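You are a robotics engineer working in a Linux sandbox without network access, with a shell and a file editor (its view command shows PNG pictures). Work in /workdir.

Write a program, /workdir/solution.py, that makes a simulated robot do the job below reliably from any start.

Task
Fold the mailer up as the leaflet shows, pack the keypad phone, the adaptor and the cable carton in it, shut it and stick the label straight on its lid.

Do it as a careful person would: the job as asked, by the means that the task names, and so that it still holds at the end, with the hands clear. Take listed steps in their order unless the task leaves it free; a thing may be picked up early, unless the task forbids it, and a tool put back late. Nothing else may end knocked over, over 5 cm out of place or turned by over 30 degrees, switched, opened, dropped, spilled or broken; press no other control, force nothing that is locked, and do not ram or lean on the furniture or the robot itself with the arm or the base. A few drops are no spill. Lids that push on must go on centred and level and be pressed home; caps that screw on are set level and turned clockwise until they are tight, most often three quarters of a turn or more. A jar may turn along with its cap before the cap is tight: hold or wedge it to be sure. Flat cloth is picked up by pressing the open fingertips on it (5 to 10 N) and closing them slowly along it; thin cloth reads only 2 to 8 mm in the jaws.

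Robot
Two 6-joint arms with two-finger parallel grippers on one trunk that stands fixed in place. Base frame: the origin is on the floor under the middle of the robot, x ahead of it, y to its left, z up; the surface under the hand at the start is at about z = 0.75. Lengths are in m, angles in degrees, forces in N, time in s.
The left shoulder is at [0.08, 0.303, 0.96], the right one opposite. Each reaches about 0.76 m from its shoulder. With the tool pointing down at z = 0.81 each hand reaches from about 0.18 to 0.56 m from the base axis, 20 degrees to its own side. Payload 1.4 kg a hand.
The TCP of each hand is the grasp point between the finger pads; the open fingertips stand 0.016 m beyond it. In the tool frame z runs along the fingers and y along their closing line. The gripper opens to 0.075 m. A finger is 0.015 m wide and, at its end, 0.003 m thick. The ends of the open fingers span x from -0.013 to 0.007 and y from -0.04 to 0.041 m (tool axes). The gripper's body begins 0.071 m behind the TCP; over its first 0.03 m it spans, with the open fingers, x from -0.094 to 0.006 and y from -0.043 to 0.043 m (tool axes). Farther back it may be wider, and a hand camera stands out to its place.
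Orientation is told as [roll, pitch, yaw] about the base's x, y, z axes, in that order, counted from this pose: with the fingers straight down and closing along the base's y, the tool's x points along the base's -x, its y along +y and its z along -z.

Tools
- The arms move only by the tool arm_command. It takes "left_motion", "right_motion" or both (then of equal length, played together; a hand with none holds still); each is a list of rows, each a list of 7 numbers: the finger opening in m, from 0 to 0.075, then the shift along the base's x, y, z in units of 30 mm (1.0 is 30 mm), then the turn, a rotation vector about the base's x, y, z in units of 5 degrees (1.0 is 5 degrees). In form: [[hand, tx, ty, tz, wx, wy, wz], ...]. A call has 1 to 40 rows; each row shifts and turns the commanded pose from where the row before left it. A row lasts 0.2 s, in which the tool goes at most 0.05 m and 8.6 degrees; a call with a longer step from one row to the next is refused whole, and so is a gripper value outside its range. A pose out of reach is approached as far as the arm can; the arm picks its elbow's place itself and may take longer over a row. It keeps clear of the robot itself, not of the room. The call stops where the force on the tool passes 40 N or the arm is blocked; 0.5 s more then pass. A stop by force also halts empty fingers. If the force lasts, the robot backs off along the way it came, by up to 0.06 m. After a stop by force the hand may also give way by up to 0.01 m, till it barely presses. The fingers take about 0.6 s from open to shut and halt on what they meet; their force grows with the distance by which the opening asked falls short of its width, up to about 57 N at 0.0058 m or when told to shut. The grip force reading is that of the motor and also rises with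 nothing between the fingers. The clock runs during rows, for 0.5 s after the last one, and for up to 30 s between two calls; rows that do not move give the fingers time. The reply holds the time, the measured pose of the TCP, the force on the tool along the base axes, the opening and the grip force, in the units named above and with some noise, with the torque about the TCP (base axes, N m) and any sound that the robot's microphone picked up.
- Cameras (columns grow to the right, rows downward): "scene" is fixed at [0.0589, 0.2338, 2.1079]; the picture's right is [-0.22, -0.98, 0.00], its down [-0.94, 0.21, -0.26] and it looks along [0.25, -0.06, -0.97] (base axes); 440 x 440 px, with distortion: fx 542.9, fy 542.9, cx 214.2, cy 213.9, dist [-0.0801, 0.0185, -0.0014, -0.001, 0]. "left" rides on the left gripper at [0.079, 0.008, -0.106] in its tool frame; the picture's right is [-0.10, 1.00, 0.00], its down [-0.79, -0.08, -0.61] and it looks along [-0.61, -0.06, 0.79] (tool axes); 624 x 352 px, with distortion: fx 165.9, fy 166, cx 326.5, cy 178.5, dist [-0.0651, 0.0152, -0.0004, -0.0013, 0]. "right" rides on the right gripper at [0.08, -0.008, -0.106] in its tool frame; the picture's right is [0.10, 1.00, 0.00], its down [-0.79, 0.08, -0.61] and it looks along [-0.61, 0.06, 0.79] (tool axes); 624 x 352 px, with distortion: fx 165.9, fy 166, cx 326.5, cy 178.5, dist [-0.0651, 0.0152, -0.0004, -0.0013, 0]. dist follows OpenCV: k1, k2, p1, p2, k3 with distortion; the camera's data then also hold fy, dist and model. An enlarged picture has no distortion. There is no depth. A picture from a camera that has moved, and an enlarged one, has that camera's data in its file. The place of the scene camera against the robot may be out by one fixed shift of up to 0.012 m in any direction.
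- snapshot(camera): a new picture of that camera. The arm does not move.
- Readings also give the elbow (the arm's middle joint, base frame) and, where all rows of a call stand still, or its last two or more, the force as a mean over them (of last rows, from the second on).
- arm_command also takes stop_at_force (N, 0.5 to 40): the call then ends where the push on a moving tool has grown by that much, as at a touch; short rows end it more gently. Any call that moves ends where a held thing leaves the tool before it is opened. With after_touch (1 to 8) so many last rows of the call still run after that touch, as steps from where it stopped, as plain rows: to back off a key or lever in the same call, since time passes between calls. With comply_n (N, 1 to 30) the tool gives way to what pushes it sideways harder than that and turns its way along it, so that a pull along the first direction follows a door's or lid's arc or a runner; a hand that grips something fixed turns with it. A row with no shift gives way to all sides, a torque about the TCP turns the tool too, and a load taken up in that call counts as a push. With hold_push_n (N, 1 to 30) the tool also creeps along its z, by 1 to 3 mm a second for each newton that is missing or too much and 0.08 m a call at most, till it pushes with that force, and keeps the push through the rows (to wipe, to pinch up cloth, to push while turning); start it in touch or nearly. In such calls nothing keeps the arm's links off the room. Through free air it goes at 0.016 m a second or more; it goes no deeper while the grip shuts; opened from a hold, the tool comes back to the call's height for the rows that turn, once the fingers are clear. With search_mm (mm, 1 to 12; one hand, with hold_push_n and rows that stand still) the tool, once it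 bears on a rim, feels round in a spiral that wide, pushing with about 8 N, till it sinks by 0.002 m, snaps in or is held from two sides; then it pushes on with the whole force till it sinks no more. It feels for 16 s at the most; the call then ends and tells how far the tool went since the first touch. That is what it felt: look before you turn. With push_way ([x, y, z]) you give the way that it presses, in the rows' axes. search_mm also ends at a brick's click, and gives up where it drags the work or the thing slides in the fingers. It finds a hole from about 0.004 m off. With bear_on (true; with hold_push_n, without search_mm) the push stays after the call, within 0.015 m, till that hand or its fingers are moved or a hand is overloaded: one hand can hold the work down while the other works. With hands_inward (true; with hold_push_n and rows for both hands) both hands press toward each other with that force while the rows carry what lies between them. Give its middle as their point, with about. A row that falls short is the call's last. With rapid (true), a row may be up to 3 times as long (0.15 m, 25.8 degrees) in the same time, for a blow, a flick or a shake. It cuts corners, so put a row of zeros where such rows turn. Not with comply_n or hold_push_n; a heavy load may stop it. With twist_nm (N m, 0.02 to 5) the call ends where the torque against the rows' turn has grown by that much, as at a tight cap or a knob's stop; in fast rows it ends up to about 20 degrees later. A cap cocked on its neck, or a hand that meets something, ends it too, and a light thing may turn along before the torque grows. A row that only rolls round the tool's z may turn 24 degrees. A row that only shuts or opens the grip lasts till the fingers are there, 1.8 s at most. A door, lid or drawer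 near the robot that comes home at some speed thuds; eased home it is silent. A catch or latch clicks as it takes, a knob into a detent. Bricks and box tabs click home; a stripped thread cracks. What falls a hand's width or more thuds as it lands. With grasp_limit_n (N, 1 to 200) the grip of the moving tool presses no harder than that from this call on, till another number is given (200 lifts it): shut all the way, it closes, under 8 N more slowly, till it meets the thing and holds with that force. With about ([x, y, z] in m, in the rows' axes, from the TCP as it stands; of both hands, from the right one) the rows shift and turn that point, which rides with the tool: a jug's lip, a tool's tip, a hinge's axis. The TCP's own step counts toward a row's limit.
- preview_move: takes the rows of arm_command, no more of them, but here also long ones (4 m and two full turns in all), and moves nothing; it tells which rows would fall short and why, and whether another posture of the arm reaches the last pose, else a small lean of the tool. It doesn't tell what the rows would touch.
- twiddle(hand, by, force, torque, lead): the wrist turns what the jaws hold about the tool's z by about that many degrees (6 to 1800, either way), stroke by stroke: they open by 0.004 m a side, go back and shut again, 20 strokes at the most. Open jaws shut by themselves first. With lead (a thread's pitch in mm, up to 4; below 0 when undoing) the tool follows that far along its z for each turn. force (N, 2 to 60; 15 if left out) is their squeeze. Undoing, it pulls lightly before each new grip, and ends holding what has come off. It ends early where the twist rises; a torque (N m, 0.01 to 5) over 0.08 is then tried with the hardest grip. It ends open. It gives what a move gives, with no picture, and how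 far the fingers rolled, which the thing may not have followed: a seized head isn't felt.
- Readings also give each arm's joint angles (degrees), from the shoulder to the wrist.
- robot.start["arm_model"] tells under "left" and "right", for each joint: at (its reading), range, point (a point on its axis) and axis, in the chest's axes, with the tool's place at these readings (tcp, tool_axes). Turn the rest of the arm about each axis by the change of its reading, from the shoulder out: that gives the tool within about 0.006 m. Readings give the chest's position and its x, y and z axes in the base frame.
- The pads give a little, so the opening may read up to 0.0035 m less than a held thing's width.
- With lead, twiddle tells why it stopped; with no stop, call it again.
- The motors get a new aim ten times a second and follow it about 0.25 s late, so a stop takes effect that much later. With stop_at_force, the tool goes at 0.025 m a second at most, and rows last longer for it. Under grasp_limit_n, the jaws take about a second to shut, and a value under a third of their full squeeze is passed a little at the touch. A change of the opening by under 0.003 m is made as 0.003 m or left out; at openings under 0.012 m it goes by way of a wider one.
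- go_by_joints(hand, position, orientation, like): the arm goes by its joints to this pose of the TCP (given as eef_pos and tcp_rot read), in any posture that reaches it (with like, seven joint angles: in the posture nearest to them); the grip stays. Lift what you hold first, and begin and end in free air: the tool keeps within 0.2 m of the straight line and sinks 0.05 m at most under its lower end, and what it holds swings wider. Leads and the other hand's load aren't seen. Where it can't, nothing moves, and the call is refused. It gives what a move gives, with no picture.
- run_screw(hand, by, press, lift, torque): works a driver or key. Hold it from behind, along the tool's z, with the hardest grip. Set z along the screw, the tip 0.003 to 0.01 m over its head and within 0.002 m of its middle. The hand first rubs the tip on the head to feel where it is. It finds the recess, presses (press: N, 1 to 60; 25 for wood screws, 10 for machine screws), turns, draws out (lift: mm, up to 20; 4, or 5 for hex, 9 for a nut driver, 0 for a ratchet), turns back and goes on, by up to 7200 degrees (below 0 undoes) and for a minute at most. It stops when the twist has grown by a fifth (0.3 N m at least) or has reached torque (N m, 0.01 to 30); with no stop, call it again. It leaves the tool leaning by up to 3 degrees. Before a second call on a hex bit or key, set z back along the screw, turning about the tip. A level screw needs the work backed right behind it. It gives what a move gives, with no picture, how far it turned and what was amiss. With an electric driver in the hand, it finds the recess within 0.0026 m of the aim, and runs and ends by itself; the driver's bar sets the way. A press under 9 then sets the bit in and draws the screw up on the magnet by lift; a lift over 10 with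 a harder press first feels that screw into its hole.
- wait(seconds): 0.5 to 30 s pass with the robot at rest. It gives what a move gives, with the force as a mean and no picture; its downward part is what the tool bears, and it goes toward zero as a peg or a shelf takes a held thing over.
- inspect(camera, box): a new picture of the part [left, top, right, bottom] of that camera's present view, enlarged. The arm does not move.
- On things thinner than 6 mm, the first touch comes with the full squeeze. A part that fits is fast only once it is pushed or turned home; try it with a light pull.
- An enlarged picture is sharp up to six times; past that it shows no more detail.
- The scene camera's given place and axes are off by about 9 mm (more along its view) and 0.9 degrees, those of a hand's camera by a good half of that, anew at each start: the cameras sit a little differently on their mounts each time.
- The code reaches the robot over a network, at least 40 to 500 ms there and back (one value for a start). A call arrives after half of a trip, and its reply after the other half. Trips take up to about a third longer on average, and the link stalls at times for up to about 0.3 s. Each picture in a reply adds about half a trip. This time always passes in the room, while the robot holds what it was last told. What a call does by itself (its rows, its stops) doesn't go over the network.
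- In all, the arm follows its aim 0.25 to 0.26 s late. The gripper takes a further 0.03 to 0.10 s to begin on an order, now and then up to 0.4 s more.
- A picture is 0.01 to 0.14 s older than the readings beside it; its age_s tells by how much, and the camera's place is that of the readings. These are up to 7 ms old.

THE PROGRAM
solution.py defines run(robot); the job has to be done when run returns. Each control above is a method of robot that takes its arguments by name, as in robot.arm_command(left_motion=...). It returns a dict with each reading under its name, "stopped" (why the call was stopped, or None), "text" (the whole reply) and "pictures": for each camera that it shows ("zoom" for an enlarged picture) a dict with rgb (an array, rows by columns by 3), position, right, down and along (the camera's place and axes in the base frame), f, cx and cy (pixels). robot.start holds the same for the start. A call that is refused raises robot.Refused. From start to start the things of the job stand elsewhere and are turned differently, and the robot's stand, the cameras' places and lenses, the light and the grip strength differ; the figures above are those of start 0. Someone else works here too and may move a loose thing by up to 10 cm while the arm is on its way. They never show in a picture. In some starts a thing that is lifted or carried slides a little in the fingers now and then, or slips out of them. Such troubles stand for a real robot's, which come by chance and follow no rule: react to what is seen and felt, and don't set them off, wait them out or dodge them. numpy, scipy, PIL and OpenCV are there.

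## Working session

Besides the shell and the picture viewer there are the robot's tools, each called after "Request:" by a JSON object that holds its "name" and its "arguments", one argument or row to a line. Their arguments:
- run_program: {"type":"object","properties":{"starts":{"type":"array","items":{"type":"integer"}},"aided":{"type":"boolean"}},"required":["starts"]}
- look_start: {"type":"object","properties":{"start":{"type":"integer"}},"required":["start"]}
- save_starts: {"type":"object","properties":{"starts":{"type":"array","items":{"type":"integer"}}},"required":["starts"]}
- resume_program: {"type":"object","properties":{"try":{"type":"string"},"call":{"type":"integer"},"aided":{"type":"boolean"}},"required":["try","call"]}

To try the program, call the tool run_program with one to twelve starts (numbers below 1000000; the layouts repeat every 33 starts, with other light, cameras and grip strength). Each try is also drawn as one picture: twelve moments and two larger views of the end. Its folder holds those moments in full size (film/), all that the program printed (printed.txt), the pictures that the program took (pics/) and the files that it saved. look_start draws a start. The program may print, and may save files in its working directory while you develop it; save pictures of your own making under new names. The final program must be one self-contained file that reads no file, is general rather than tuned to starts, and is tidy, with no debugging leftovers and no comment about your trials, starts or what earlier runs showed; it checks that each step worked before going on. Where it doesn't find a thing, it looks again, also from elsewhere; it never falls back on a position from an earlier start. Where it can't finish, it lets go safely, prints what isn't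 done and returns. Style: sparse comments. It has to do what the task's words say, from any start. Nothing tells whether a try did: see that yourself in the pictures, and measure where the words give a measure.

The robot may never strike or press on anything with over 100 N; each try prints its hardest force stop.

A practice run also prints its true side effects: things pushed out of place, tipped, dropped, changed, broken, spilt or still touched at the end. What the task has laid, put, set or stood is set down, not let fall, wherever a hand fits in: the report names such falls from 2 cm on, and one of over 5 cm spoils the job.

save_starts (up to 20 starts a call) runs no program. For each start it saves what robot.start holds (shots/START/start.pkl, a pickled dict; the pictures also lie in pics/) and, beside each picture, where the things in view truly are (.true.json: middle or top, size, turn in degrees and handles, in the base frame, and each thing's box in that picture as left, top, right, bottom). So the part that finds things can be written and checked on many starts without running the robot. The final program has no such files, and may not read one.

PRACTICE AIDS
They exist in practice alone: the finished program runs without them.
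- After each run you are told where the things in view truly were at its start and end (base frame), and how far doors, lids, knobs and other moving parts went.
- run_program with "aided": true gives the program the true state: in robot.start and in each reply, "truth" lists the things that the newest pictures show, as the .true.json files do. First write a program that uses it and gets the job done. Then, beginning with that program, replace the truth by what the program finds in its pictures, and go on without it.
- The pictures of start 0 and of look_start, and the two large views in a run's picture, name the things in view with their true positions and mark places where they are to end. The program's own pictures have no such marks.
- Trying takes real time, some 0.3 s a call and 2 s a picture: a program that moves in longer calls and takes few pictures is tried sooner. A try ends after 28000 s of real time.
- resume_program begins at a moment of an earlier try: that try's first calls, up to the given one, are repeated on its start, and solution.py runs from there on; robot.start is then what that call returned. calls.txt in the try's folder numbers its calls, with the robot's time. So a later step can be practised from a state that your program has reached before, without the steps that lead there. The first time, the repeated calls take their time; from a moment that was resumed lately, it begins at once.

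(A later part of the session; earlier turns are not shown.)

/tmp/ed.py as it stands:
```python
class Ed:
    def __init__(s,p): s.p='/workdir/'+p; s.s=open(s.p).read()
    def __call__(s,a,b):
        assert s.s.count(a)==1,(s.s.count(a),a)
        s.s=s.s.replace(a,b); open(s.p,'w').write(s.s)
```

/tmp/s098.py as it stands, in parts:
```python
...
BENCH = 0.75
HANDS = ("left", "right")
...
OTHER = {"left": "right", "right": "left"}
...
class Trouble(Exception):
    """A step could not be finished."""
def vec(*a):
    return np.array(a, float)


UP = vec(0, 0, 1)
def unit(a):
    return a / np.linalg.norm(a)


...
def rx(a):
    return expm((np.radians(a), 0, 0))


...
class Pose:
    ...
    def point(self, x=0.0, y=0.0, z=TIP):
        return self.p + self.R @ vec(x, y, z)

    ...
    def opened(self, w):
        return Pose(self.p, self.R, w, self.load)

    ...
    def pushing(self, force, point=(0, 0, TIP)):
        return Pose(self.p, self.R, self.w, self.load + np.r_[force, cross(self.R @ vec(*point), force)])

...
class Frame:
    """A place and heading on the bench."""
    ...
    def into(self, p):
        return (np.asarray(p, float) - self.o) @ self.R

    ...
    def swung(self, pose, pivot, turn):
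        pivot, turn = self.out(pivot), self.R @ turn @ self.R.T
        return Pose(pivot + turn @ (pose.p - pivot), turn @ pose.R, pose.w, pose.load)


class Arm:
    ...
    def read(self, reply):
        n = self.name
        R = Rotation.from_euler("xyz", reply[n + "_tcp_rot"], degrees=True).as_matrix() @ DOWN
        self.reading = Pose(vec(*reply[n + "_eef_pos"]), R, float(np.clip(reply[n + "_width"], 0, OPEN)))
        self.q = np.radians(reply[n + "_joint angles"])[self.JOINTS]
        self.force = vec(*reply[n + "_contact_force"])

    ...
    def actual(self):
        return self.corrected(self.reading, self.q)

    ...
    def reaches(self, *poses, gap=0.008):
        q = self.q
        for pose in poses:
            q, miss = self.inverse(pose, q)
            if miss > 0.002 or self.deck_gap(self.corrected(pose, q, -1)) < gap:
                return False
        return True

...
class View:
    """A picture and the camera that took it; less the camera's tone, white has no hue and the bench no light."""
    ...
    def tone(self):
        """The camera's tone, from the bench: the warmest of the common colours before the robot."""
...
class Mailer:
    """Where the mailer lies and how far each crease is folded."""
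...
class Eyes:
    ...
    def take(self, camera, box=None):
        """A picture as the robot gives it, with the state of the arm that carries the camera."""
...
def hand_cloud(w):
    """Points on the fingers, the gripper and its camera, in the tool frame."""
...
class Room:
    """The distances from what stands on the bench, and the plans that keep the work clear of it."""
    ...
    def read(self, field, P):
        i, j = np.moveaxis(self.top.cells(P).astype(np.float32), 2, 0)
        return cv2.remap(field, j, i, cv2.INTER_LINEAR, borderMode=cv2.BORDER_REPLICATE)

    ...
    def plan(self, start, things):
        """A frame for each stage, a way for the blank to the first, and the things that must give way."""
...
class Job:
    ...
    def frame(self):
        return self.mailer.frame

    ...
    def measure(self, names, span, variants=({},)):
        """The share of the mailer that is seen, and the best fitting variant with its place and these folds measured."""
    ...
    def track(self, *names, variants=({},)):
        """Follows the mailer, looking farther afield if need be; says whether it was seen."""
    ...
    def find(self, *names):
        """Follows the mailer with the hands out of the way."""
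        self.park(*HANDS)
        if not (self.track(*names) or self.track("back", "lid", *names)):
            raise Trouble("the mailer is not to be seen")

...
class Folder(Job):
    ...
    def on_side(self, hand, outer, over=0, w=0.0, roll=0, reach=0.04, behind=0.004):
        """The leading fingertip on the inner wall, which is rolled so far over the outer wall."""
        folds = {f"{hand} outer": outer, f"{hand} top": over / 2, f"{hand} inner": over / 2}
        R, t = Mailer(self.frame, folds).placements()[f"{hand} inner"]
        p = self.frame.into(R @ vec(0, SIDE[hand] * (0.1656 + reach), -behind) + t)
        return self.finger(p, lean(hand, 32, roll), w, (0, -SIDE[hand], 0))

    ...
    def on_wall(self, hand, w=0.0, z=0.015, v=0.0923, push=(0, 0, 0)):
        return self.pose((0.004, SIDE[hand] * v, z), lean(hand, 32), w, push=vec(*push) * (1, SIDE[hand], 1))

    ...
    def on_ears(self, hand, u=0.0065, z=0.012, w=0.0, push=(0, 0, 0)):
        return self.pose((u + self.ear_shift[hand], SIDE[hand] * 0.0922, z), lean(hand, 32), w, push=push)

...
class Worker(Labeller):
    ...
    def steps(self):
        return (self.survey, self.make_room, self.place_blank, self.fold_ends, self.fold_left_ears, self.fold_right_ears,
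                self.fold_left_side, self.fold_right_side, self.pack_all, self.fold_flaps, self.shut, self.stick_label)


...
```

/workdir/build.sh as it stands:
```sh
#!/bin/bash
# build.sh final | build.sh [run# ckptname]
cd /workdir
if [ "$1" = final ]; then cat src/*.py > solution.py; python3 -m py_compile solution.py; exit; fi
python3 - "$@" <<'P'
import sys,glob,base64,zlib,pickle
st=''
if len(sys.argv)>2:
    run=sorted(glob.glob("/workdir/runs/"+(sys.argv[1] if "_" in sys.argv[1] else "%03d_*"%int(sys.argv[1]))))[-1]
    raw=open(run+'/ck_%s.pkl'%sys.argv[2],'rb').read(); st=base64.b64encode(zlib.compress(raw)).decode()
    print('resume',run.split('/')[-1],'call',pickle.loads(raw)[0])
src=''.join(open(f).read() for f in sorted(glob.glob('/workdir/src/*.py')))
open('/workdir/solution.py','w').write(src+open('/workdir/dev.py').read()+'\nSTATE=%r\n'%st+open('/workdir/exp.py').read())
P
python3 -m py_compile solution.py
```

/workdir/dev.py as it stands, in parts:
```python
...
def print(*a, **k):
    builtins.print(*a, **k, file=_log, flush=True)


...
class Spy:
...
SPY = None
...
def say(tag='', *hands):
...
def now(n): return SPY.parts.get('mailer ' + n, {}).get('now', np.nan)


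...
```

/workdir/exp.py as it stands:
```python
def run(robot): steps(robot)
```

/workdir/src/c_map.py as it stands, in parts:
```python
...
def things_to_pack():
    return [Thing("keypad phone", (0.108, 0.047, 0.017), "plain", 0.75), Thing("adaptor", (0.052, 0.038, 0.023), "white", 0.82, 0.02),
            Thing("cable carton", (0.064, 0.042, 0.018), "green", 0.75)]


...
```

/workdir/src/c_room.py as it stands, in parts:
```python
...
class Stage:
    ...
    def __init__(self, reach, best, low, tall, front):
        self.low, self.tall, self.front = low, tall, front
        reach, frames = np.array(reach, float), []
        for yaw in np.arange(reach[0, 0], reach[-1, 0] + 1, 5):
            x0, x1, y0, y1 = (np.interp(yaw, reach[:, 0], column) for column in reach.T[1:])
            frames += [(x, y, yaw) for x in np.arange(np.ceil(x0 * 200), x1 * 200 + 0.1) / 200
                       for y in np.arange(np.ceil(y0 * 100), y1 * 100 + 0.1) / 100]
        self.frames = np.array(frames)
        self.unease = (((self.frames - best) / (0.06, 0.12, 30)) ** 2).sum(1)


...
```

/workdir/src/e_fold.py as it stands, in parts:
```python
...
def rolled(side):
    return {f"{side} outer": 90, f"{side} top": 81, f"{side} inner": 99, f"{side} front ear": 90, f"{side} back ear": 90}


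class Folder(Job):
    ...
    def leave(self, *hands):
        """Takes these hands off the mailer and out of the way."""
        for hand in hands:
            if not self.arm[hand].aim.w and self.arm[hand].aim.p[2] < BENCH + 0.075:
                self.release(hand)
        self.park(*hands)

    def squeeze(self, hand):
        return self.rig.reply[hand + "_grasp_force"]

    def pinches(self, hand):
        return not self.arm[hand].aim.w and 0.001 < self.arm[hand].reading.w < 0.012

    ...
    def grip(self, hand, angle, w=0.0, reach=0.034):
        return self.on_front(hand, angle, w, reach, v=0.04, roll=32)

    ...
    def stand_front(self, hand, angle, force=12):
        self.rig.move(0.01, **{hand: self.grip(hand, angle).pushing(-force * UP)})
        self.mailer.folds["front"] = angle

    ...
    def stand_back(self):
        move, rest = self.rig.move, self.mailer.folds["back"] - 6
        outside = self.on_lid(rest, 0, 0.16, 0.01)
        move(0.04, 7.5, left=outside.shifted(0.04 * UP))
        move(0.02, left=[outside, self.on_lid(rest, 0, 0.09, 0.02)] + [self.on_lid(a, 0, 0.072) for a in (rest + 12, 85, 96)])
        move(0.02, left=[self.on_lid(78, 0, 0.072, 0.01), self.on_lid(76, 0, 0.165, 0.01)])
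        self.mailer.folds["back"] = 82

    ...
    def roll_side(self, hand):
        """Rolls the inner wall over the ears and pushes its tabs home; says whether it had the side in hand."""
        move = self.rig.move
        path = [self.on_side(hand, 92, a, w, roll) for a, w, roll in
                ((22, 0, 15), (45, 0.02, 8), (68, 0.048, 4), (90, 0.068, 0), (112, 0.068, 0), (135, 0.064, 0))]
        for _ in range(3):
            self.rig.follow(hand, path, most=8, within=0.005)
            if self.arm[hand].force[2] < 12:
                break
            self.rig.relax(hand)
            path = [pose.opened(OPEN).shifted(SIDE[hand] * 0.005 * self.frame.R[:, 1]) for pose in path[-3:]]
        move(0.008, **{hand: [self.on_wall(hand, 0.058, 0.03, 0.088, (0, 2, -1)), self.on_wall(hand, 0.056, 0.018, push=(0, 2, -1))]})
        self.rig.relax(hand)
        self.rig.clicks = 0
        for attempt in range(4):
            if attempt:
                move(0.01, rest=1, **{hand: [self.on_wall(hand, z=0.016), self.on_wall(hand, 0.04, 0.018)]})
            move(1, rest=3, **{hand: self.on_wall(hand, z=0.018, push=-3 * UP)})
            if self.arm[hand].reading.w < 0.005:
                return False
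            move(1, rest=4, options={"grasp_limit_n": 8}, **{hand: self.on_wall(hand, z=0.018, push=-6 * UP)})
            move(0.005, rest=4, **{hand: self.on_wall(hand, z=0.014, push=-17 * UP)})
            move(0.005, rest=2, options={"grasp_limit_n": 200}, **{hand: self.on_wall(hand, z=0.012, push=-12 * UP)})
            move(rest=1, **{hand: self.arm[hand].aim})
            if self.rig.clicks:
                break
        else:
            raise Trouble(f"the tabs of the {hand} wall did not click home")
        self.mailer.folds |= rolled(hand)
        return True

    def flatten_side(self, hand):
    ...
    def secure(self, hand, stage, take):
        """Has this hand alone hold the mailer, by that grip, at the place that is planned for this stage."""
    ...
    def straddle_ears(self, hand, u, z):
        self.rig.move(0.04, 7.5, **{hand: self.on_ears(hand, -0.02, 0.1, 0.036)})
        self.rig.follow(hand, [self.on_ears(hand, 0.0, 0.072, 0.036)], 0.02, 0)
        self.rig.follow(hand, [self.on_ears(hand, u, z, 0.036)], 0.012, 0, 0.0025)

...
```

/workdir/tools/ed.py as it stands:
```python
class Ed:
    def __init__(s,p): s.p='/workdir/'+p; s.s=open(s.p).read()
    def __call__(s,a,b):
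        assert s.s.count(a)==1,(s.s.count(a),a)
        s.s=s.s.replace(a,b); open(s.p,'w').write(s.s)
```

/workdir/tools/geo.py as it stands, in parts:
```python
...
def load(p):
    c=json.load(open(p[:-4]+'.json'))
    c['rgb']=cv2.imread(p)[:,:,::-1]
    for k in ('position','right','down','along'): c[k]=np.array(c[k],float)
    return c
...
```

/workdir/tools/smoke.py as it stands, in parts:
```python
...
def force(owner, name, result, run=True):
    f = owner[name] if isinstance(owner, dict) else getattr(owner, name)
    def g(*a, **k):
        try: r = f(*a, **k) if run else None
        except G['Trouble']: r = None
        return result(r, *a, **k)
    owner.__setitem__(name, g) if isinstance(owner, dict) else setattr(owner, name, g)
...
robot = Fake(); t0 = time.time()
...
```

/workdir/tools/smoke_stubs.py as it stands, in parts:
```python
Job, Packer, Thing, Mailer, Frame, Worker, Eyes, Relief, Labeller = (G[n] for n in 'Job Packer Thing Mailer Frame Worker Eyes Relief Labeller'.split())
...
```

```bash
cd /workdir; for r in 097_start109 097_start153 098_start187 098_start168 098_start118; do echo == $r; awk '/#### fold_left_ears/,/#### fold_right_ears/' runs/$r/log.txt | grep -E 'clamp_ear' | sed -E 's/^[0-9]+ clamp_ear\+([0-9]+) L\[([^]]*)\] F\[([^]]*)\] w([0-9]+) ?(g[0-9]+)?.* bw=([0-9]+) fw=([0-9]+).*/\1:[\2]F\3 \5 \6\/\7;/' | head -20 | tr '\n' ' '; echo; done; python3 - <<'E'
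import json
for s in (1014,):
    for t in json.load(open(f'/workdir/shots/{s}/pics/000_scene.true.json')):
        if any(k in t['name'] for k in ('label','phone','adaptor','carton')) or t['name']=='mailer': print({k:v for k,v in t.items() if k in('name','centre','size','yaw')})
E
tail -8 dev.py
```

```text
== 097_start109
8:[10 92 19]F0 0 2 g30 74/85; 8:[10 92 19]F0 -1 3 g30 74/85; 8:[10 92 19]F0 -1 2 g30 74/85; 16:[8 90 18]F0 0 7 g29 74/85; 16:[7 90 17]F0 0 9 g31 75/85; 16:[7 89 16]F-1 0 12 g30 76/85; 16:[5 90 10]F0 0 5 g8 83/85; 18:[5 89 10]F2 1 9 g54 83/85; 21:[4 91 8]F-1 -1 19 g54 83/85; 
== 097_start153
8:[9 93 19]F-1 0 1 g27 75/87; 8:[9 93 19]F0 0 1 g26 75/87; 8:[9 93 19]F-1 0 2 g26 75/87; 16:[8 91 18]F1 0 6 g26 75/87; 16:[8 89 18]F1 1 10 g27 75/87; 16:[8 88 17]F-1 0 10 g27 76/87; 16:[8 87 17]F-2 0 13 g28 76/87; 18:[8 87 17]F-1 1 12 g27 77/87; 18:[8 87 16]F-2 1 13 g54 77/87; 18:[8 87 16]F0 1 12 g54 77/87; 21:[7 88 16]F-2 0 23 g54 77/87; 8:[12 91 21]F0 0 2 g9 75/87; 16:[8 91 17]F0 1 5 g9 79/87; 16:[8 89 17]F0 0 7 g10 80/87; 16:[8 87 16]F0 1 7 g11 81/87; 16:[5 89 8]F2 1 6 g5 89/88; 18:[4 89 8]F1 1 7 g54 89/88; 21:[3 90 7]F-2 1 19 g54 89/88; 8:[13 91 22]F0 0 -1 g9 75/88; 16:[9 91 19]F2 0 3 g9 78/88; 
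== 098_start187
8:[13 92 23]F-1 1 0 g26 79/87; 8:[13 92 23]F-1 1 0 g25 79/87; 8:[13 92 23]F-1 0 0 g25 79/87; 16:[11 91 20]F-2 1 8 g25 80/87; 16:[11 90 19]F-1 0 8 g25 81/87; 16:[10 90 18]F-2 0 9 g26 82/87; 16:[10 90 18]F-1 2 10 g25 83/87; 16:[10 90 17]F-1 2 9 g26 83/87; 18:[10 90 17]F0 1 10 g26 83/87; 18:[10 90 17]F-1 1 10 g56 83/87; 18:[10 90 17]F-1 1 11 g56 83/87; 21:[9 92 14]F-4 0 19 g56 83/87; 8:[12 93 19]F0 0 2 g30 79/87; 8:[12 93 19]F0 0 2 g29 79/87; 8:[12 93 19]F-1 0 3 g29 79/87; 16:[10 91 18]F0 0 6 g29 79/87; 16:[9 90 17]F0 1 7 g28 80/87; 16:[9 90 16]F-1 1 9 g29 81/87; 16:[9 89 15]F-3 2 11 g29 82/87; 18:[9 89 15]F0 1 10 g28 82/87; 
== 098_start168
8:[10 93 20]F0 0 2 g10 76/87; 16:[9 91 19]F1 0 6 g8 77/87; 16:[9 88 18]F1 0 6 g8 77/87; 16:[8 88 16]F1 0 6 g9 80/87; 16:[7 87 14]F0 0 8 g8 81/87; 18:[7 88 14]F0 0 10 g53 82/87; 21:[5 88 12]F-2 0 20 g53 82/87; 8:[12 92 21]F-2 0 2 g9 76/87; 16:[9 91 19]F1 0 4 g9 79/87; 16:[8 90 18]F0 0 5 g8 80/87; 16:[8 88 17]F0 0 8 g9 81/87; 16:[8 88 16]F0 2 7 g10 82/87; 16:[7 87 14]F1 1 8 g6 84/87; 18:[6 89 10]F0 1 8 g52 89/87; 21:[4 90 8]F-1 -2 17 g53 89/87; 
== 098_start118
8:[11 93 20]F-1 1 3 g9 75/85; 16:[8 92 18]F1 0 5 g10 77/85; 16:[7 91 17]F1 1 5 g10 79/85; 16:[7 90 16]F0 0 7 g10 80/85; 16:[2 91 7]F-1 1 6 g6 91/85; 18:[2 91 7]F1 1 6 g59 91/85; 21:[1 93 5]F0 0 16 g59 91/85; 8:[10 93 18]F0 0 1 g9 75/85; 16:[7 91 17]F0 -1 7 g9 76/85; 16:[8 89 17]F1 0 6 g10 76/86; 16:[7 88 16]F0 0 7 g10 77/86; 16:[3 90 8]F1 0 5 g5 87/86; 18:[4 90 8]F1 0 7 g59 87/86; 21:[3 92 6]F-1 0 17 g59 87/86; 
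            print('#### FAIL', step.__name__, traceback.format_exc()[-700:]); res = 'exception in ' + step.__name__; break
        print('####', step.__name__, 'call', SPY.n, 't=%.0f' % SPY.clock, 'real %.0f' % (time.time() - t0)); say('####'); ckpt(step.__name__)
        if FAILED.get(step.__name__, bool)(): print('#### ABORT', step.__name__); res = 'bad after ' + step.__name__; break
    builtins.print(res)
    if res != 'all steps':
        try: j.stand_clear()
        except Exception: print('#### extra', traceback.format_exc()[-500:])
    return jTraceback (most recent call last):
  File "<stdin>", line 4, in <module>
  File "<stdin>", line 4, in <genexpr>
TypeError: string indices must be integers, not 'str'
```

```bash
cd /workdir; cat > /tmp/t1.py <<'E'
import glob,json,pickle
exec(''.join(open(f).read() for f in sorted(glob.glob('/workdir/src/*.py'))))
d=json.load(open('/workdir/shots/1014/pics/000_scene.true.json'))
for t in (d if isinstance(d,list) else d.get('things',list(d.values())[0])):
    if any(k in t['name'] for k in ('label','phone','adaptor','carton')) or t['name']=='mailer': print({k:v for k,v in t.items() if k in('name','centre','size','yaw')})
class R: 
    start=pickle.load(open('/workdir/shots/1014/start.pkl','rb'))
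j=Worker(R()); j.mailer=Mailer(Frame(0,0,0))
for nm,p in (('outside',j.on_side('right',14,roll=45,reach=.085)),('in',j.on_side('right',16,roll=48,reach=.048)),('26',j.on_side('right',26,roll=55,reach=.044)),('42',j.on_side('right',42,roll=55))):
    P=hand_cloud(0)@p.R.T+p.p-(0,0,BENCH)
    for h in (.085,.1):
        Q=P[P[:,2]<h]
        if len(Q): print(nm,h,Q.min(0).round(3),Q.max(0).round(3))
for x,y,yaw in ((.44,.18,0),(.44,.2,0),(.44,.22,0),(.44,.22,10),(.44,.22,-10),(.385,.22,0),(.385,.22,10),(.45,.24,0),(.44,.2,-10)):
    j.mailer=Mailer(Frame(x,y,yaw))
    ps=[j.on_side('right',14,roll=45,reach=.085),j.on_side('right',26,roll=55,reach=.044),j.on_side('right',58,roll=50),j.on_side('right',90,roll=25),j.on_side('right',92,45,.02,8),j.on_side('right',92,135,.064,0),j.on_wall('right',z=.012)]
    l=j.on_ears('left'); 
    print(x,y,yaw,[j.arm['right'].reaches(p) for p in ps],j.arm['left'].reaches(l,j.frame.swung(l,(0,.11,0),rx(-10))))
for s in (1011,1013,1014,1022): print(s,pickle.load(open(f'/workdir/shots/{s}/start.pkl','rb'))['pictures']['scene']['position'])
E
python3 /tmp/t1.py; grep -h -o 'File "[^"]*"' runs/09*/log.txt | sort | uniq -c | head -3
```

```text
{'name': 'mailer', 'centre': [0.38, 0.088, 0.751], 'size': [0.191, 0.108, 0.003], 'yaw': -101.0}
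{'name': 'keypad phone', 'centre': [0.56, 0.334, 0.758], 'size': [0.047, 0.108, 0.017], 'yaw': 96.0}
{'name': 'adaptor', 'centre': [0.666, 0.331, 0.761], 'size': [0.038, 0.072, 0.023], 'yaw': 162.0}
{'name': 'cable carton', 'centre': [0.405, 0.424, 0.759], 'size': [0.042, 0.064, 0.018], 'yaw': 166.0}
{'name': 'label', 'centre': [0.447, -0.204, 0.825], 'size': [0.09, 0.064, 0.0], 'yaw': -86.0}
outside 0.085 [-0.148 -0.372  0.029] [ 0.035 -0.245  0.085]
outside 0.1 [-0.151 -0.372  0.029] [ 0.062 -0.245  0.1  ]
in 0.085 [-0.148 -0.339  0.024] [ 0.051 -0.209  0.085]
in 0.1 [-0.148 -0.339  0.024] [ 0.07  -0.209  0.099]
26 0.085 [-0.142 -0.339  0.033] [ 0.044 -0.199  0.085]
26 0.1 [-0.142 -0.339  0.033] [ 0.07  -0.199  0.1  ]
42 0.085 [-0.126 -0.319  0.057] [ 0.013 -0.179  0.085]
42 0.1 [-0.135 -0.319  0.057] [ 0.03  -0.179  0.1  ]
0.44 0.18 0 [True, True, True, True, True, True, True] True
0.44 0.2 0 [True, True, True, True, True, True, True] True
0.44 0.22 0 [True, True, True, True, True, True, True] True
0.44 0.22 10 [True, True, True, True, True, True, True] True
0.44 0.22 -10 [True, True, True, True, True, True, True] True
0.385 0.22 0 [True, True, True, True, True, True, True] True
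0.385 0.22 10 [True, True, True, True, True, True, True] True
0.45 0.24 0 [True, True, True, True, False, False, False] True
0.44 0.2 -10 [True, True, True, True, True, True, True] True
1011 [0.0817 0.1566 2.1221]
1013 [ 0.1573 -0.0998  1.7612]
1014 [ 0.1572 -0.0784  2.1119]
1022 [ 0.2639 -0.1343  1.8402]
     81 File "solution.py"
```

Request:
{"name": "save_starts", "arguments": {
  "starts": [151,134,152,160,187,118,1020,1015,1016]
}}

```text
shots/151: start.pkl, pics/000_scene.true.json, pics/000_right.true.json, pics/000_left.true.json
shots/134: start.pkl, pics/000_scene.true.json, pics/000_right.true.json, pics/000_left.true.json
shots/152: start.pkl, pics/000_scene.true.json, pics/000_right.true.json, pics/000_left.true.json
shots/160: start.pkl, pics/000_scene.true.json, pics/000_right.true.json, pics/000_left.true.json
shots/187: start.pkl, pics/000_scene.true.json, pics/000_right.true.json, pics/000_left.true.json
shots/118: start.pkl, pics/000_scene.true.json, pics/000_right.true.json, pics/000_left.true.json
shots/1020: start.pkl, pics/000_scene.true.json, pics/000_right.true.json, pics/000_left.true.json
shots/1015: start.pkl, pics/000_scene.true.json, pics/000_right.true.json, pics/000_left.true.json
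shots/1016: start.pkl, pics/000_scene.true.json, pics/000_right.true.json, pics/000_left.true.json
```

```bash
cd /workdir; sed -n 1,40p src/c_map.py; cat > /tmp/t2.py <<'E'
import glob,json,pickle,sys
exec(''.join(open(f).read() for f in sorted(glob.glob('/workdir/src/*.py'))))
from PIL import Image
s=1014
st=pickle.load(open(f'/workdir/shots/{s}/start.pkl','rb'))
p=dict(st['pictures']['scene']); tone=View(p).tone()
film=np.array(Image.open('/workdir/runs/100_start1014/film.png').convert('RGB'))
p2=dict(p); p2['rgb']=cv2.resize(film[0:200,380:580],(440,440),interpolation=cv2.INTER_CUBIC)
ims=[]
for q in (p,p2):
    v=View(q,View(q).tone())
    things=things_to_pack()
    for t,f in zip(things,((.56,.334,6),(.666,.331,72),(.405,.424,76))): t.frame=Frame(*f)
    r=Room(v,Mailer(Frame(.38,.088,-11)),things,Frame(.447,-.204,4))
    c=r.plan(Frame(.38,.088,-11),things); print(r.edge,c[0],c[1])
    im=np.dstack([(r.tall<0)*255,(r.low<0)*128+r.top.wood*0,r.top.wood*160]).astype(np.uint8)[::-1,::-1]
    ims.append(cv2.resize(im,None,fx=2,fy=2,interpolation=cv2.INTER_NEAREST))
Image.fromarray(np.hstack(ims+[cv2.resize(np.asarray(p['rgb']),ims[0].shape[1::-1])])).save('/tmp/room.png')
E
python3 /tmp/t2.py
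```

```text
def corners_of(u0, u1, v0, v1, z=0.0):
    return np.array([(u0, v0, z), (u1, v0, z), (u1, v1, z), (u0, v1, z)])


def oblong(length, width, grow=0.0):
    return -length / 2 - grow, length / 2 + grow, -width / 2 - grow, width / 2 + grow


class Map:
    """A picture laid out flat at some height over the bench, with its colours sorted."""

    def __init__(self, view, centre, radius, cell, z=0.0):
        steps = cell * np.arange(-int(radius / cell), int(radius / cell) + 1)
        self.x, self.y = np.meshgrid(centre[0] + steps, centre[1] + steps, indexing="ij")
        px = view.project(np.dstack([self.x, self.y, np.full_like(self.x, BENCH + z)]))
        hue = view.sample(view.hue, px)
        self.cell, self.seen = cell, view.shows(px)
        self.slant = (centre[:2] - view.o[:2]) / (view.o[2] - BENCH)
        self.light = view.sample(view.log, px)[..., 1]
        self.warm = ramp(hue[..., 1] - hue[..., 0], 0.26, 0.44) * self.seen
        self.green = ramp(hue[..., 0], 0.05, 0.13) * ramp(hue.sum(2), -0.12, -0.02) * self.seen
        self.red = cv2.blur(hue[..., 0] + 0.48 * hue[..., 1], (3, 3)) < -0.035
        self.wood = (hue[..., 1] - hue[..., 0] > 0.56) & self.seen
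        self.cold = (1 - self.warm) * self.seen
        self.plain = self.cold * (1 - self.green)
        self.white = self.plain * ramp(self.light, -0.05, 0.15)
        self.dark = self.plain * ramp(self.light, 0.25, 0.05)

    def cells(self, P):
        return (np.asarray(P)[..., :2] - (self.x[0, 0], self.y[0, 0])) / self.cell

    def painted(self, *polygons):
        mask = np.zeros(self.x.shape, np.uint8)
        for corners in polygons:
            cv2.fillPoly(mask, [np.round(self.cells(corners)[:, ::-1] * 8).astype(np.int32)], 1, shift=3)
        return mask > 0

    def mean(self, layer, frame, box):
0.23299999999999998 155.63444914821724 {'flat': array([ 0.41,  0.09, 10.  ]), 'ears': array([ 0.4 ,  0.11, 10.  ]), 'left': array([ 0.42,  0.07, 10.  ]), 'right': array([ 0.44,  0.1 , 10.  ]), 'pack': array([0.405, 0.02 , 5.   ]), 'shut': array([0.37, 0.06, 5.  ])}
0.23299999999999998 87.14087086277063 {'flat': array([ 0.37,  0.09, 10.  ]), 'ears': array([ 0.405,  0.11 , 10.   ]), 'left': array([0.395, 0.1  , 5.   ]), 'right': array([ 0.44,  0.1 , 10.  ]), 'pack': array([0.41, 0.02, 5.  ]), 'shut': array([0.375, 0.12 , 5.   ])}
```

View /tmp/room.png

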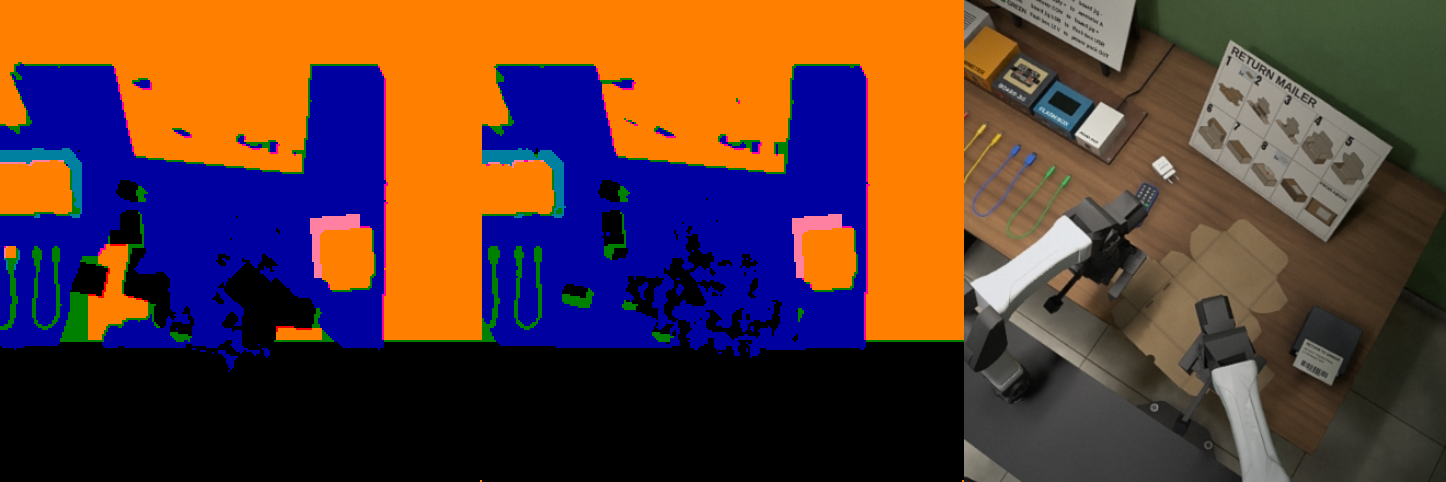

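```bash
cd /workdir; grep -c 'roll_side+20' runs/09[4-8]*/log.txt | cut -d: -f2 | sort | uniq -c
python3 - <<'E'
exec(open('/workdir/tools/ed.py').read())
r=Ed('src/c_room.py')
r('''        self.low, self.tall, self.front = low, tall, front
''','''        self.low, self.front = low, front
        self.tall = [(u0 + d, u1 - d, v0 + d, v1 - d) for u0, u1, v0, v1 in tall for d in (0, 0.04, 0.08) if min(u1 - u0, v1 - v0) > 2 * d]
''')
r=Ed('src/e_fold.py')
r('''            if self.rig.clicks:
                break
        else:
            raise Trouble(f"the tabs of the {hand} wall did not click home")
        self.mailer.folds |= rolled(hand)
        return True
''','''            if self.rig.clicks:
                self.mailer.folds |= rolled(hand)
                return True
        return False
''')
r('for attempt in range(4):\n            if attempt:\n                move(0.01, rest=1','for attempt in range(3):\n            if attempt:\n                move(0.01, rest=1')
r('says whether it had the side in hand."""','says whether they clicked."""')
import pickle
keys={s:[float(x) for x in pickle.load(open(f'/workdir/shots/{s}/start.pkl','rb'))['pictures']['scene']['position']] for s in (1011,1013,1014,1022,151,134,152,187,118,1020,1015,1016)}
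open('/workdir/exp.py','w').write('KEYS=%r\n'%keys+r'''
LIMIT=[800]
_note=Spy.note
def note(s,r):
    _note(s,r)
    if s.clock>LIMIT[0] and LIMIT[0]>0:
        LIMIT[0]=-1; raise RuntimeError('time up')
Spy.note=note

_roll=Worker.roll_side
def roll_side(self,hand):
    def look(tag,folds):
        old=self.mailer.folds; self.mailer.folds=old|folds
        print('   LOOK',tag); self.measure(('back',),0.02); say('look',*HANDS); self.mailer.folds=old
        self.eyes.take(OTHER[hand])
    if hand=='left': look('raised',{'left outer':84,'left top':7,'left inner':7})
    r=_roll(self,hand)
    if not r: look('failed',{'left outer':84,'left top':60,'left inner':110})
    return r
Worker.roll_side=roll_side

D=unit(vec(-1,0,-1.3))
def clamp2(self,hand,limit=6,rock=0,target=86):
    def slid(mm,push): return self.on_ears(hand,0.012-0.001*mm,0.022-0.0013*mm,push=push)
    def done(): return float(np.dot(self.frame.into(arm.actual.point())-first,D))/0.00164
    def tell(tag): print('   CL',tag,'seen %.1f true %.1f fw %.1f done %.1f drag %.1f g %.1f w %.1f'%(self.mailer.folds['back'],now('back wall'),now('front wall'),done(),drag,self.squeeze(hand),1000*arm.reading.w),np.round(self.frame.into(arm.actual.point())*1000,1),np.round(arm.force))
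    move,arm,drag,last=self.rig.move,self.arm[hand],0.0,None
    self.straddle_ears(hand,0.012,0.022)
    first=self.frame.into(slid(0,(0,0,0)).point())
    for k in range(3):
        if k: move(1,rest=3,options={'grasp_limit_n':200},**{hand:slid(0,(0,0,0)).opened(0.008*(k-1))})
        move(1,rest=6,options={'grasp_limit_n':limit},**{hand:slid(0,(0,0,0))})
        tell('pinch')
        if self.squeeze(hand)<18: break
    for _ in range(9):
        seen=self.mailer.folds['back']=self.measure(('back',),0.02)[1].folds['back']
        tell('look')
        lack=target-seen
        if abs(lack)<1.4 or done()>14: break
        if drag*lack<=0: drag=2*np.sign(lack)
        elif abs(seen-last)<min(2.5,0.5*abs(lack)) and not rock: drag=np.clip(drag+1.5*np.sign(lack),-9,9)
        last=seen
        aim=slid(done()+np.clip(0.55*lack,-3.5,3.5),drag*D)
        if rock:
            move(0.0015,**{hand:aim})
            move(0.002,2.5,right=[self.grip('right',a).pushing(-12*UP) for a in (87-rock*np.sign(lack),87)])
        else: move(0.0015,**{hand:aim})
    move(0.003,**{hand:slid(done(),-1.5*UP)}); tell('unload')
    slide=done()
    for lim in (200,45,200):
        move(0.003,rest=3,options={'grasp_limit_n':lim},**{hand:self.arm[hand].aim})
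        if self.squeeze(hand)>35 and lim==200: break
    move(0.003,**{hand:slid(slide,-min(12,0.35*self.squeeze(hand))*UP)}); tell('end')


def run(robot):
    p=vec(*robot.start['pictures']['scene']['position'])
    s=min(KEYS,key=lambda k:np.linalg.norm(p-KEYS[k]))
    print('START',s)
    if s in (1011,1013,1014,1022):
        LIMIT[0]=830
        old=Worker.clamp_ears; flat=Worker.flatten_side
        def flatten(self,hand):
            Worker.clamp_ears=clamp2; return flat(self,hand)
        Worker.flatten_side=flatten
        steps(robot,last='fold_right_side'); return
    if s in (1020,1015,1016):
        sw,ws,flat,sf=Worker.set_walls,Worker.walls_stand,Worker.flatten_side,Worker.stand_front
        def bad(self):
            if self.mailer.folds['back']<72: self.stand_back(); self.track('back')
            self.stand_front('right',{1015:77}.get(s,87))
            clamp2(self,'left',6,0,{1020:77,1016:92}.get(s,86))
            self.leave('right'); self.track('back')
        def flatten(self,hand):
            Worker.set_walls,Worker.walls_stand,Worker.clamp_ears=sw,ws,clamp2; return flat(self,hand)
        Worker.set_walls,Worker.walls_stand,Worker.flatten_side=bad,lambda *a:True,flatten
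        steps(robot,last='fold_right_side'); return
    j=steps(robot,last='fold_left_ears')
    V=[(3,0),(6,0),(6,6),(1.5,0)]
    try:
        for k in range(12):
            limit,rock=V[(k+s)%4]
            if not j.pinches('right'):
                j.leave(*HANDS); j.find('back'); j.secure('right','ears',j.take_front)
            if j.mailer.folds['back']<70: j.stand_back(); j.track('back')
            j.stand_front('right',87)
            print('   TRIAL',limit,rock,'t=%.0f'%SPY.clock)
            clamp2(j,'left',limit,rock)
            j.leave('left'); j.track('back')
    except Exception: print('#### end',traceback.format_exc()[-400:])
''')
E
python3 /tmp/t2.py; ./build.sh; cat tools/smoke.py | head -60
```

```text
     17 0
     41 2
      1 3
      1 4
0.23299999999999998 187.02408818875386 {'flat': array([ 0.405,  0.09 , 10.   ]), 'ears': array([ 0.4 ,  0.11, 10.  ]), 'left': array([ 0.395,  0.08 , 10.   ]), 'right': array([ 0.435,  0.14 , 10.   ]), 'pack': array([0.405, 0.02 , 5.   ]), 'shut': array([0.37, 0.06, 5.  ])}
0.23299999999999998 100.03149381466343 {'flat': array([ 0.37,  0.09, 10.  ]), 'ears': array([ 0.405,  0.11 , 10.   ]), 'left': array([0.39, 0.1 , 5.  ]), 'right': array([0.385, 0.18 , 0.   ]), 'pack': array([0.405, 0.02 , 5.   ]), 'shut': array([0.375, 0.12 , 5.   ])}
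"""Runs solution.py (dev build) against a kinematic fake robot: catches Python errors only."""
import sys, os, pickle, copy, time, builtins
import numpy as np
from scipy.spatial.transform import Rotation as Rot
os.makedirs('/tmp/smoke', exist_ok=True); os.chdir('/tmp/smoke')
G = {'__name__': 'solution'}
exec(compile(open('/workdir/solution.py').read(), 'solution.py', 'exec'), G)
RUN = '/workdir/runs/' + (sys.argv[1] if len(sys.argv) > 1 else '087_start131'); N = int(RUN.split('start')[1]) % 33
START = pickle.load(open('/workdir/shots/%d/start.pkl' % N, 'rb'))
import json, glob, cv2
def load(f): return json.load(open(f[:-4] + '.json')) | {'rgb': cv2.imread(f)[..., ::-1].copy()}
START['pictures']['scene'] = load(sorted(glob.glob(RUN + '/pics/*_scene.png'))[1])
class Fake:
    class Refused(Exception): pass
    def __init__(s):
        s.start = dict(START); s.t = 0.0
        s.truth = json.load(open(glob.glob('/workdir/shots/%d/pics/*scene.true.json' % N)[0]))
        s.truth = s.truth if isinstance(s.truth, list) else list(s.truth.values())[0]
        s.start['truth'] = s.truth
        s.arm = {h: G['Arm'](h, START) for h in G['HANDS']}
        s.pose = {h: copy.deepcopy(a.reading) for h, a in s.arm.items()}; s.first = dict(s.pose); s.rows = 0; s.calls = 0; s.pics = 0
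    def reply(s, **k):
        r = dict(clock=s.t, stopped=None, text='clock: 0\nheard: click, click' if s.clicking else 'clock: 0', pictures={}, truth=s.truth)
        for h, a in s.arm.items():
            p = s.pose[h]; a.q, miss = a.inverse(p, a.q)
            r[h + '_eef_pos'] = p.p.tolist(); r[h + '_tcp_rot'] = Rot.from_matrix(p.R @ G['DOWN']).as_euler('xyz', degrees=True).tolist()
            r[h + '_width'] = max(p.w, s.width); q = np.zeros(7); q[a.JOINTS] = np.degrees(a.q); r[h + '_joint angles'] = q.tolist()
            r[h + '_contact_force'] = [0, 0, 0]; r[h + '_grasp_force'] = 20.0; r[h + '_torque'] = [0, 0, 0]
        return r | k
    clicking = False; width = 0.003
    def arm_command(s, **k):
        s.calls += 1; n = set()
        s.clicking = k.get('grasp_limit_n') == 8
        for h in s.arm:
            rows = k.get(h + '_motion')
            if rows is None: continue
            json.dumps(rows, allow_nan=False); assert 1 <= len(rows) <= 40; n.add(len(rows))
            for w, *d in rows:
                d = np.array(d); assert 0 <= w <= .075 and np.linalg.norm(d[:3]) * .03 <= .05 and np.linalg.norm(d[3:]) * 5 <= 8.6
                p = s.pose[h]; s.pose[h] = G['Pose'](p.p + .03 * d[:3], G['expm'](np.radians(5 * d[3:])) @ p.R, w)
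                s.arm[h].q, _ = s.arm[h].inverse(s.pose[h], s.arm[h].q)
        assert len(n) == 1; s.rows += max(n); s.t += .2 * max(n) + .8
        return s.reply()
    def preview_move(s, **k): return dict(text='ok', stopped=None)
    def wait(s, seconds): s.t += seconds; return s.reply()
    def pic(s, camera):
        p = dict(START['pictures'][camera])
        if camera in s.arm:
            a, b = s.first[camera], s.pose[camera]; T = b.R @ a.R.T
            p['position'] = b.p + T @ (np.array(p['position']) - a.p)
            for k in ('right', 'down', 'along'): p[k] = T @ np.array(p[k])
        return p
    def snapshot(s, camera): s.pics += 1; s.t += .5; return s.reply(pictures={camera: s.pic(camera)})
    def inspect(s, camera, box):
        s.pics += 1; s.t += .5; p = s.pic(camera); l, t, r, b = box; H, W = p['rgb'].shape[:2]
        assert 0 <= l < r <= W and 0 <= t < b <= H, box
        k = max(H, W) / max(r - l, b - t)
        p['rgb'] = cv2.resize(p['rgb'][t:b, l:r], None, fx=k, fy=k); p['f'] *= k; p['fy'] = p.get('fy', p['f'] / k) * k
        p['cx'] = (p['cx'] - l + .5) * k - .5; p['cy'] = (p['cy'] - t + .5) * k - .5
        return s.reply(pictures={'zoom': p})
```

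```bash
cd /workdir; sed -n 61,100p tools/smoke.py; sed -i "/^START\['pictures'\]\['scene'\] = load/d" tools/smoke.py; sed -i "s#N = int(RUN.split('start')\[1\]) % 33#N = int(RUN.split('start')[1])#" tools/smoke.py; (timeout 200 python3 tools/smoke.py x_start151 > /tmp/sm1.txt 2>&1; cp /tmp/smoke/log.txt /tmp/sm1.log); tail -5 /tmp/sm1.txt; grep -E '####|TRIAL|Error|START' /tmp/sm1.log | cut -c1-150 | head -30
```

```text
def force(owner, name, result, run=True):
    f = owner[name] if isinstance(owner, dict) else getattr(owner, name)
    def g(*a, **k):
        try: r = f(*a, **k) if run else None
        except G['Trouble']: r = None
        return result(r, *a, **k)
    owner.__setitem__(name, g) if isinstance(owner, dict) else setattr(owner, name, g)
exec(open('/workdir/tools/smoke_stubs.py').read())
robot = Fake(); t0 = time.time()
G['run'](robot)
print('calls', robot.calls, 'rows', robot.rows, 'pics', robot.pics, 'sim t %.0f' % robot.t, 'real %.0f' % (time.time() - t0))
if os.path.exists('log.txt'): os.system('grep -E -A12 "#### (FAIL|extra)" log.txt; grep "^#### " log.txt')
             ~^^^^^^^^^
#### FAIL survey Traceback (most recent call last):
#### end  f(*a, **k) if run else None
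exception in survey
calls 13 rows 122 pics 17 sim t 43 real 2
START 151
#### FAIL survey Traceback (most recent call last):
#### end  f(*a, **k) if run else None
AttributeError: 'NoneType' object has no attribute 'edge'
```

```bash
cd /workdir; cat tools/smoke_stubs.py | head -30; grep -A12 'FAIL survey' /tmp/sm1.log | cut -c1-150; ls shots/131 2>&1 | head -2
```

```text
Job, Packer, Thing, Mailer, Frame, Worker, Eyes, Relief, Labeller = (G[n] for n in 'Job Packer Thing Mailer Frame Worker Eyes Relief Labeller'.split())
if 'FAILED' in G: G['FAILED'].clear()
def measured(r, j, names, span, variants=({},)):
    folds = j.mailer.folds | variants[0]
    if 50 < folds['back'] < 84 and folds['left back ear']: folds['back'] += 3
    return .9, Mailer(j.frame, folds), r[2]
force(Job, 'measure', measured)
force(Relief, 'fold', lambda r, s, m, name, *a: m.folds[name])
force(Eyes, 'calibrate', lambda r, e, s, t, m: (m, np.zeros(3)), run=False)
_find = Job.find_blank
def find(j):
    if j.room is None: _find(j)
Job.find_blank = find
def dragged(r, j, frames):
    if r: j.mailer.frame = frames[-1]
    return r
force(Job, 'drag', dragged)
force(Thing, 'in_place', lambda r, *a: True)
force(Packer, 'holds', lambda r, *a: True)
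force(Thing, 'search', lambda r, t, *a: (.9, t.frame) if t.frame else r)
_n = [0]
def seen_label(r, j, near):
    _n[0] += 1
    return Frame(*near.o[:2], near.yaw + (3 if _n[0] == 1 else 0))
force(Labeller, 'see_label', seen_label)
_fit = G['fit_label']
G['fit_label'] = lambda view, frame, z, spread, reaches: _fit(view, frame, z, spread, reaches) if len(reaches) == 3 or z < .07 else (frame, z, 1.0)
Fake.width = .0055
force(Worker, 'raise_side', lambda r, *a: True)
force(Packer, 'at_berth', lambda r, *a: True)
#### FAIL survey Traceback (most recent call last):
  File "solution.py", line 2773, in steps
    try: step()
         ~~~~^^
  File "solution.py", line 2303, in survey
    self.locate(thing)
    ~~~~~~~~~~~^^^^^^^
  File "solution.py", line 1880, in locate
    raise Trouble(f"the {thing.name} is not to be seen")
solution.Trouble: the cable carton is not to be seen

#### end  f(*a, **k) if run else None
             ~^^^^^^^^^
ls: cannot access 'shots/131': No such file or directory
```

```bash
cd /workdir; cat >> tools/smoke_stubs.py <<'E'
_spots = iter([(.5, .33, 0), (.6, .3, 0), (.4, .36, 0)] * 9)
def located(j, t, *a, **k):
    if not t.frame: t.frame = Frame(*next(_spots))
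    return True
Packer.locate = located
force(Worker, 'make_room', lambda r, j: setattr(j, 'plan', j.room.plan(j.frame, j.things)[1]), run=False)
force(Packer, 'arrange', lambda r, *a: None, run=False)
force(Worker, 'slide_blank', lambda r, j: setattr(j.mailer, 'frame', Frame(*j.plan['flat'])), run=False)
E
sed -i "s#os.makedirs('/tmp/smoke', exist_ok=True); os.chdir('/tmp/smoke')#D = '/tmp/smoke_' + sys.argv[1]; os.makedirs(D, exist_ok=True); os.chdir(D)#" tools/smoke.py
for s in 151 1015; do (timeout 250 python3 tools/smoke.py x_start$s > /tmp/sm$s.txt 2>&1 &) ; done; sleep 45; for s in 151 1015; do tail -3 /tmp/sm$s.txt | cut -c1-150; grep -E '####|TRIAL|Error|START|LOOK' /tmp/smoke_x_start$s/log.txt | grep -v '^[0-9]' | cut -c1-120 | head -24; done
```

```text
START 151
#### survey call 18 t=30 real 1
#### g call 18 t=30 real 3
#### place_blank call 61 t=86 real 3
#### fold_ends call 137 t=219 real 12
#### fold_left_ears call 176 t=287 real 17
   TRIAL 1.5 0 t=288
   TRIAL 3 0 t=329
   TRIAL 6 0 t=370
   TRIAL 6 6 t=410
   TRIAL 1.5 0 t=451
   TRIAL 3 0 t=492
   TRIAL 6 0 t=533
   TRIAL 6 6 t=574
#### fold_right_side call 307 t=494 real 27
all steps
calls 258 rows 1325 pics 45 sim t 494 real 27
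START 1015
#### survey call 18 t=30 real 1
#### g call 18 t=30 real 3
#### place_blank call 61 t=86 real 3
#### fold_ends call 137 t=218 real 12
#### fold_left_ears call 179 t=289 real 16
#### fold_right_ears call 229 t=376 real 22
   LOOK raised
#### fold_left_side call 276 t=445 real 26
#### fold_right_side call 307 t=494 real 27
```

```bash
cd /workdir; pkill -f smoke.py; ./build.sh
```

```text
(no output)
```

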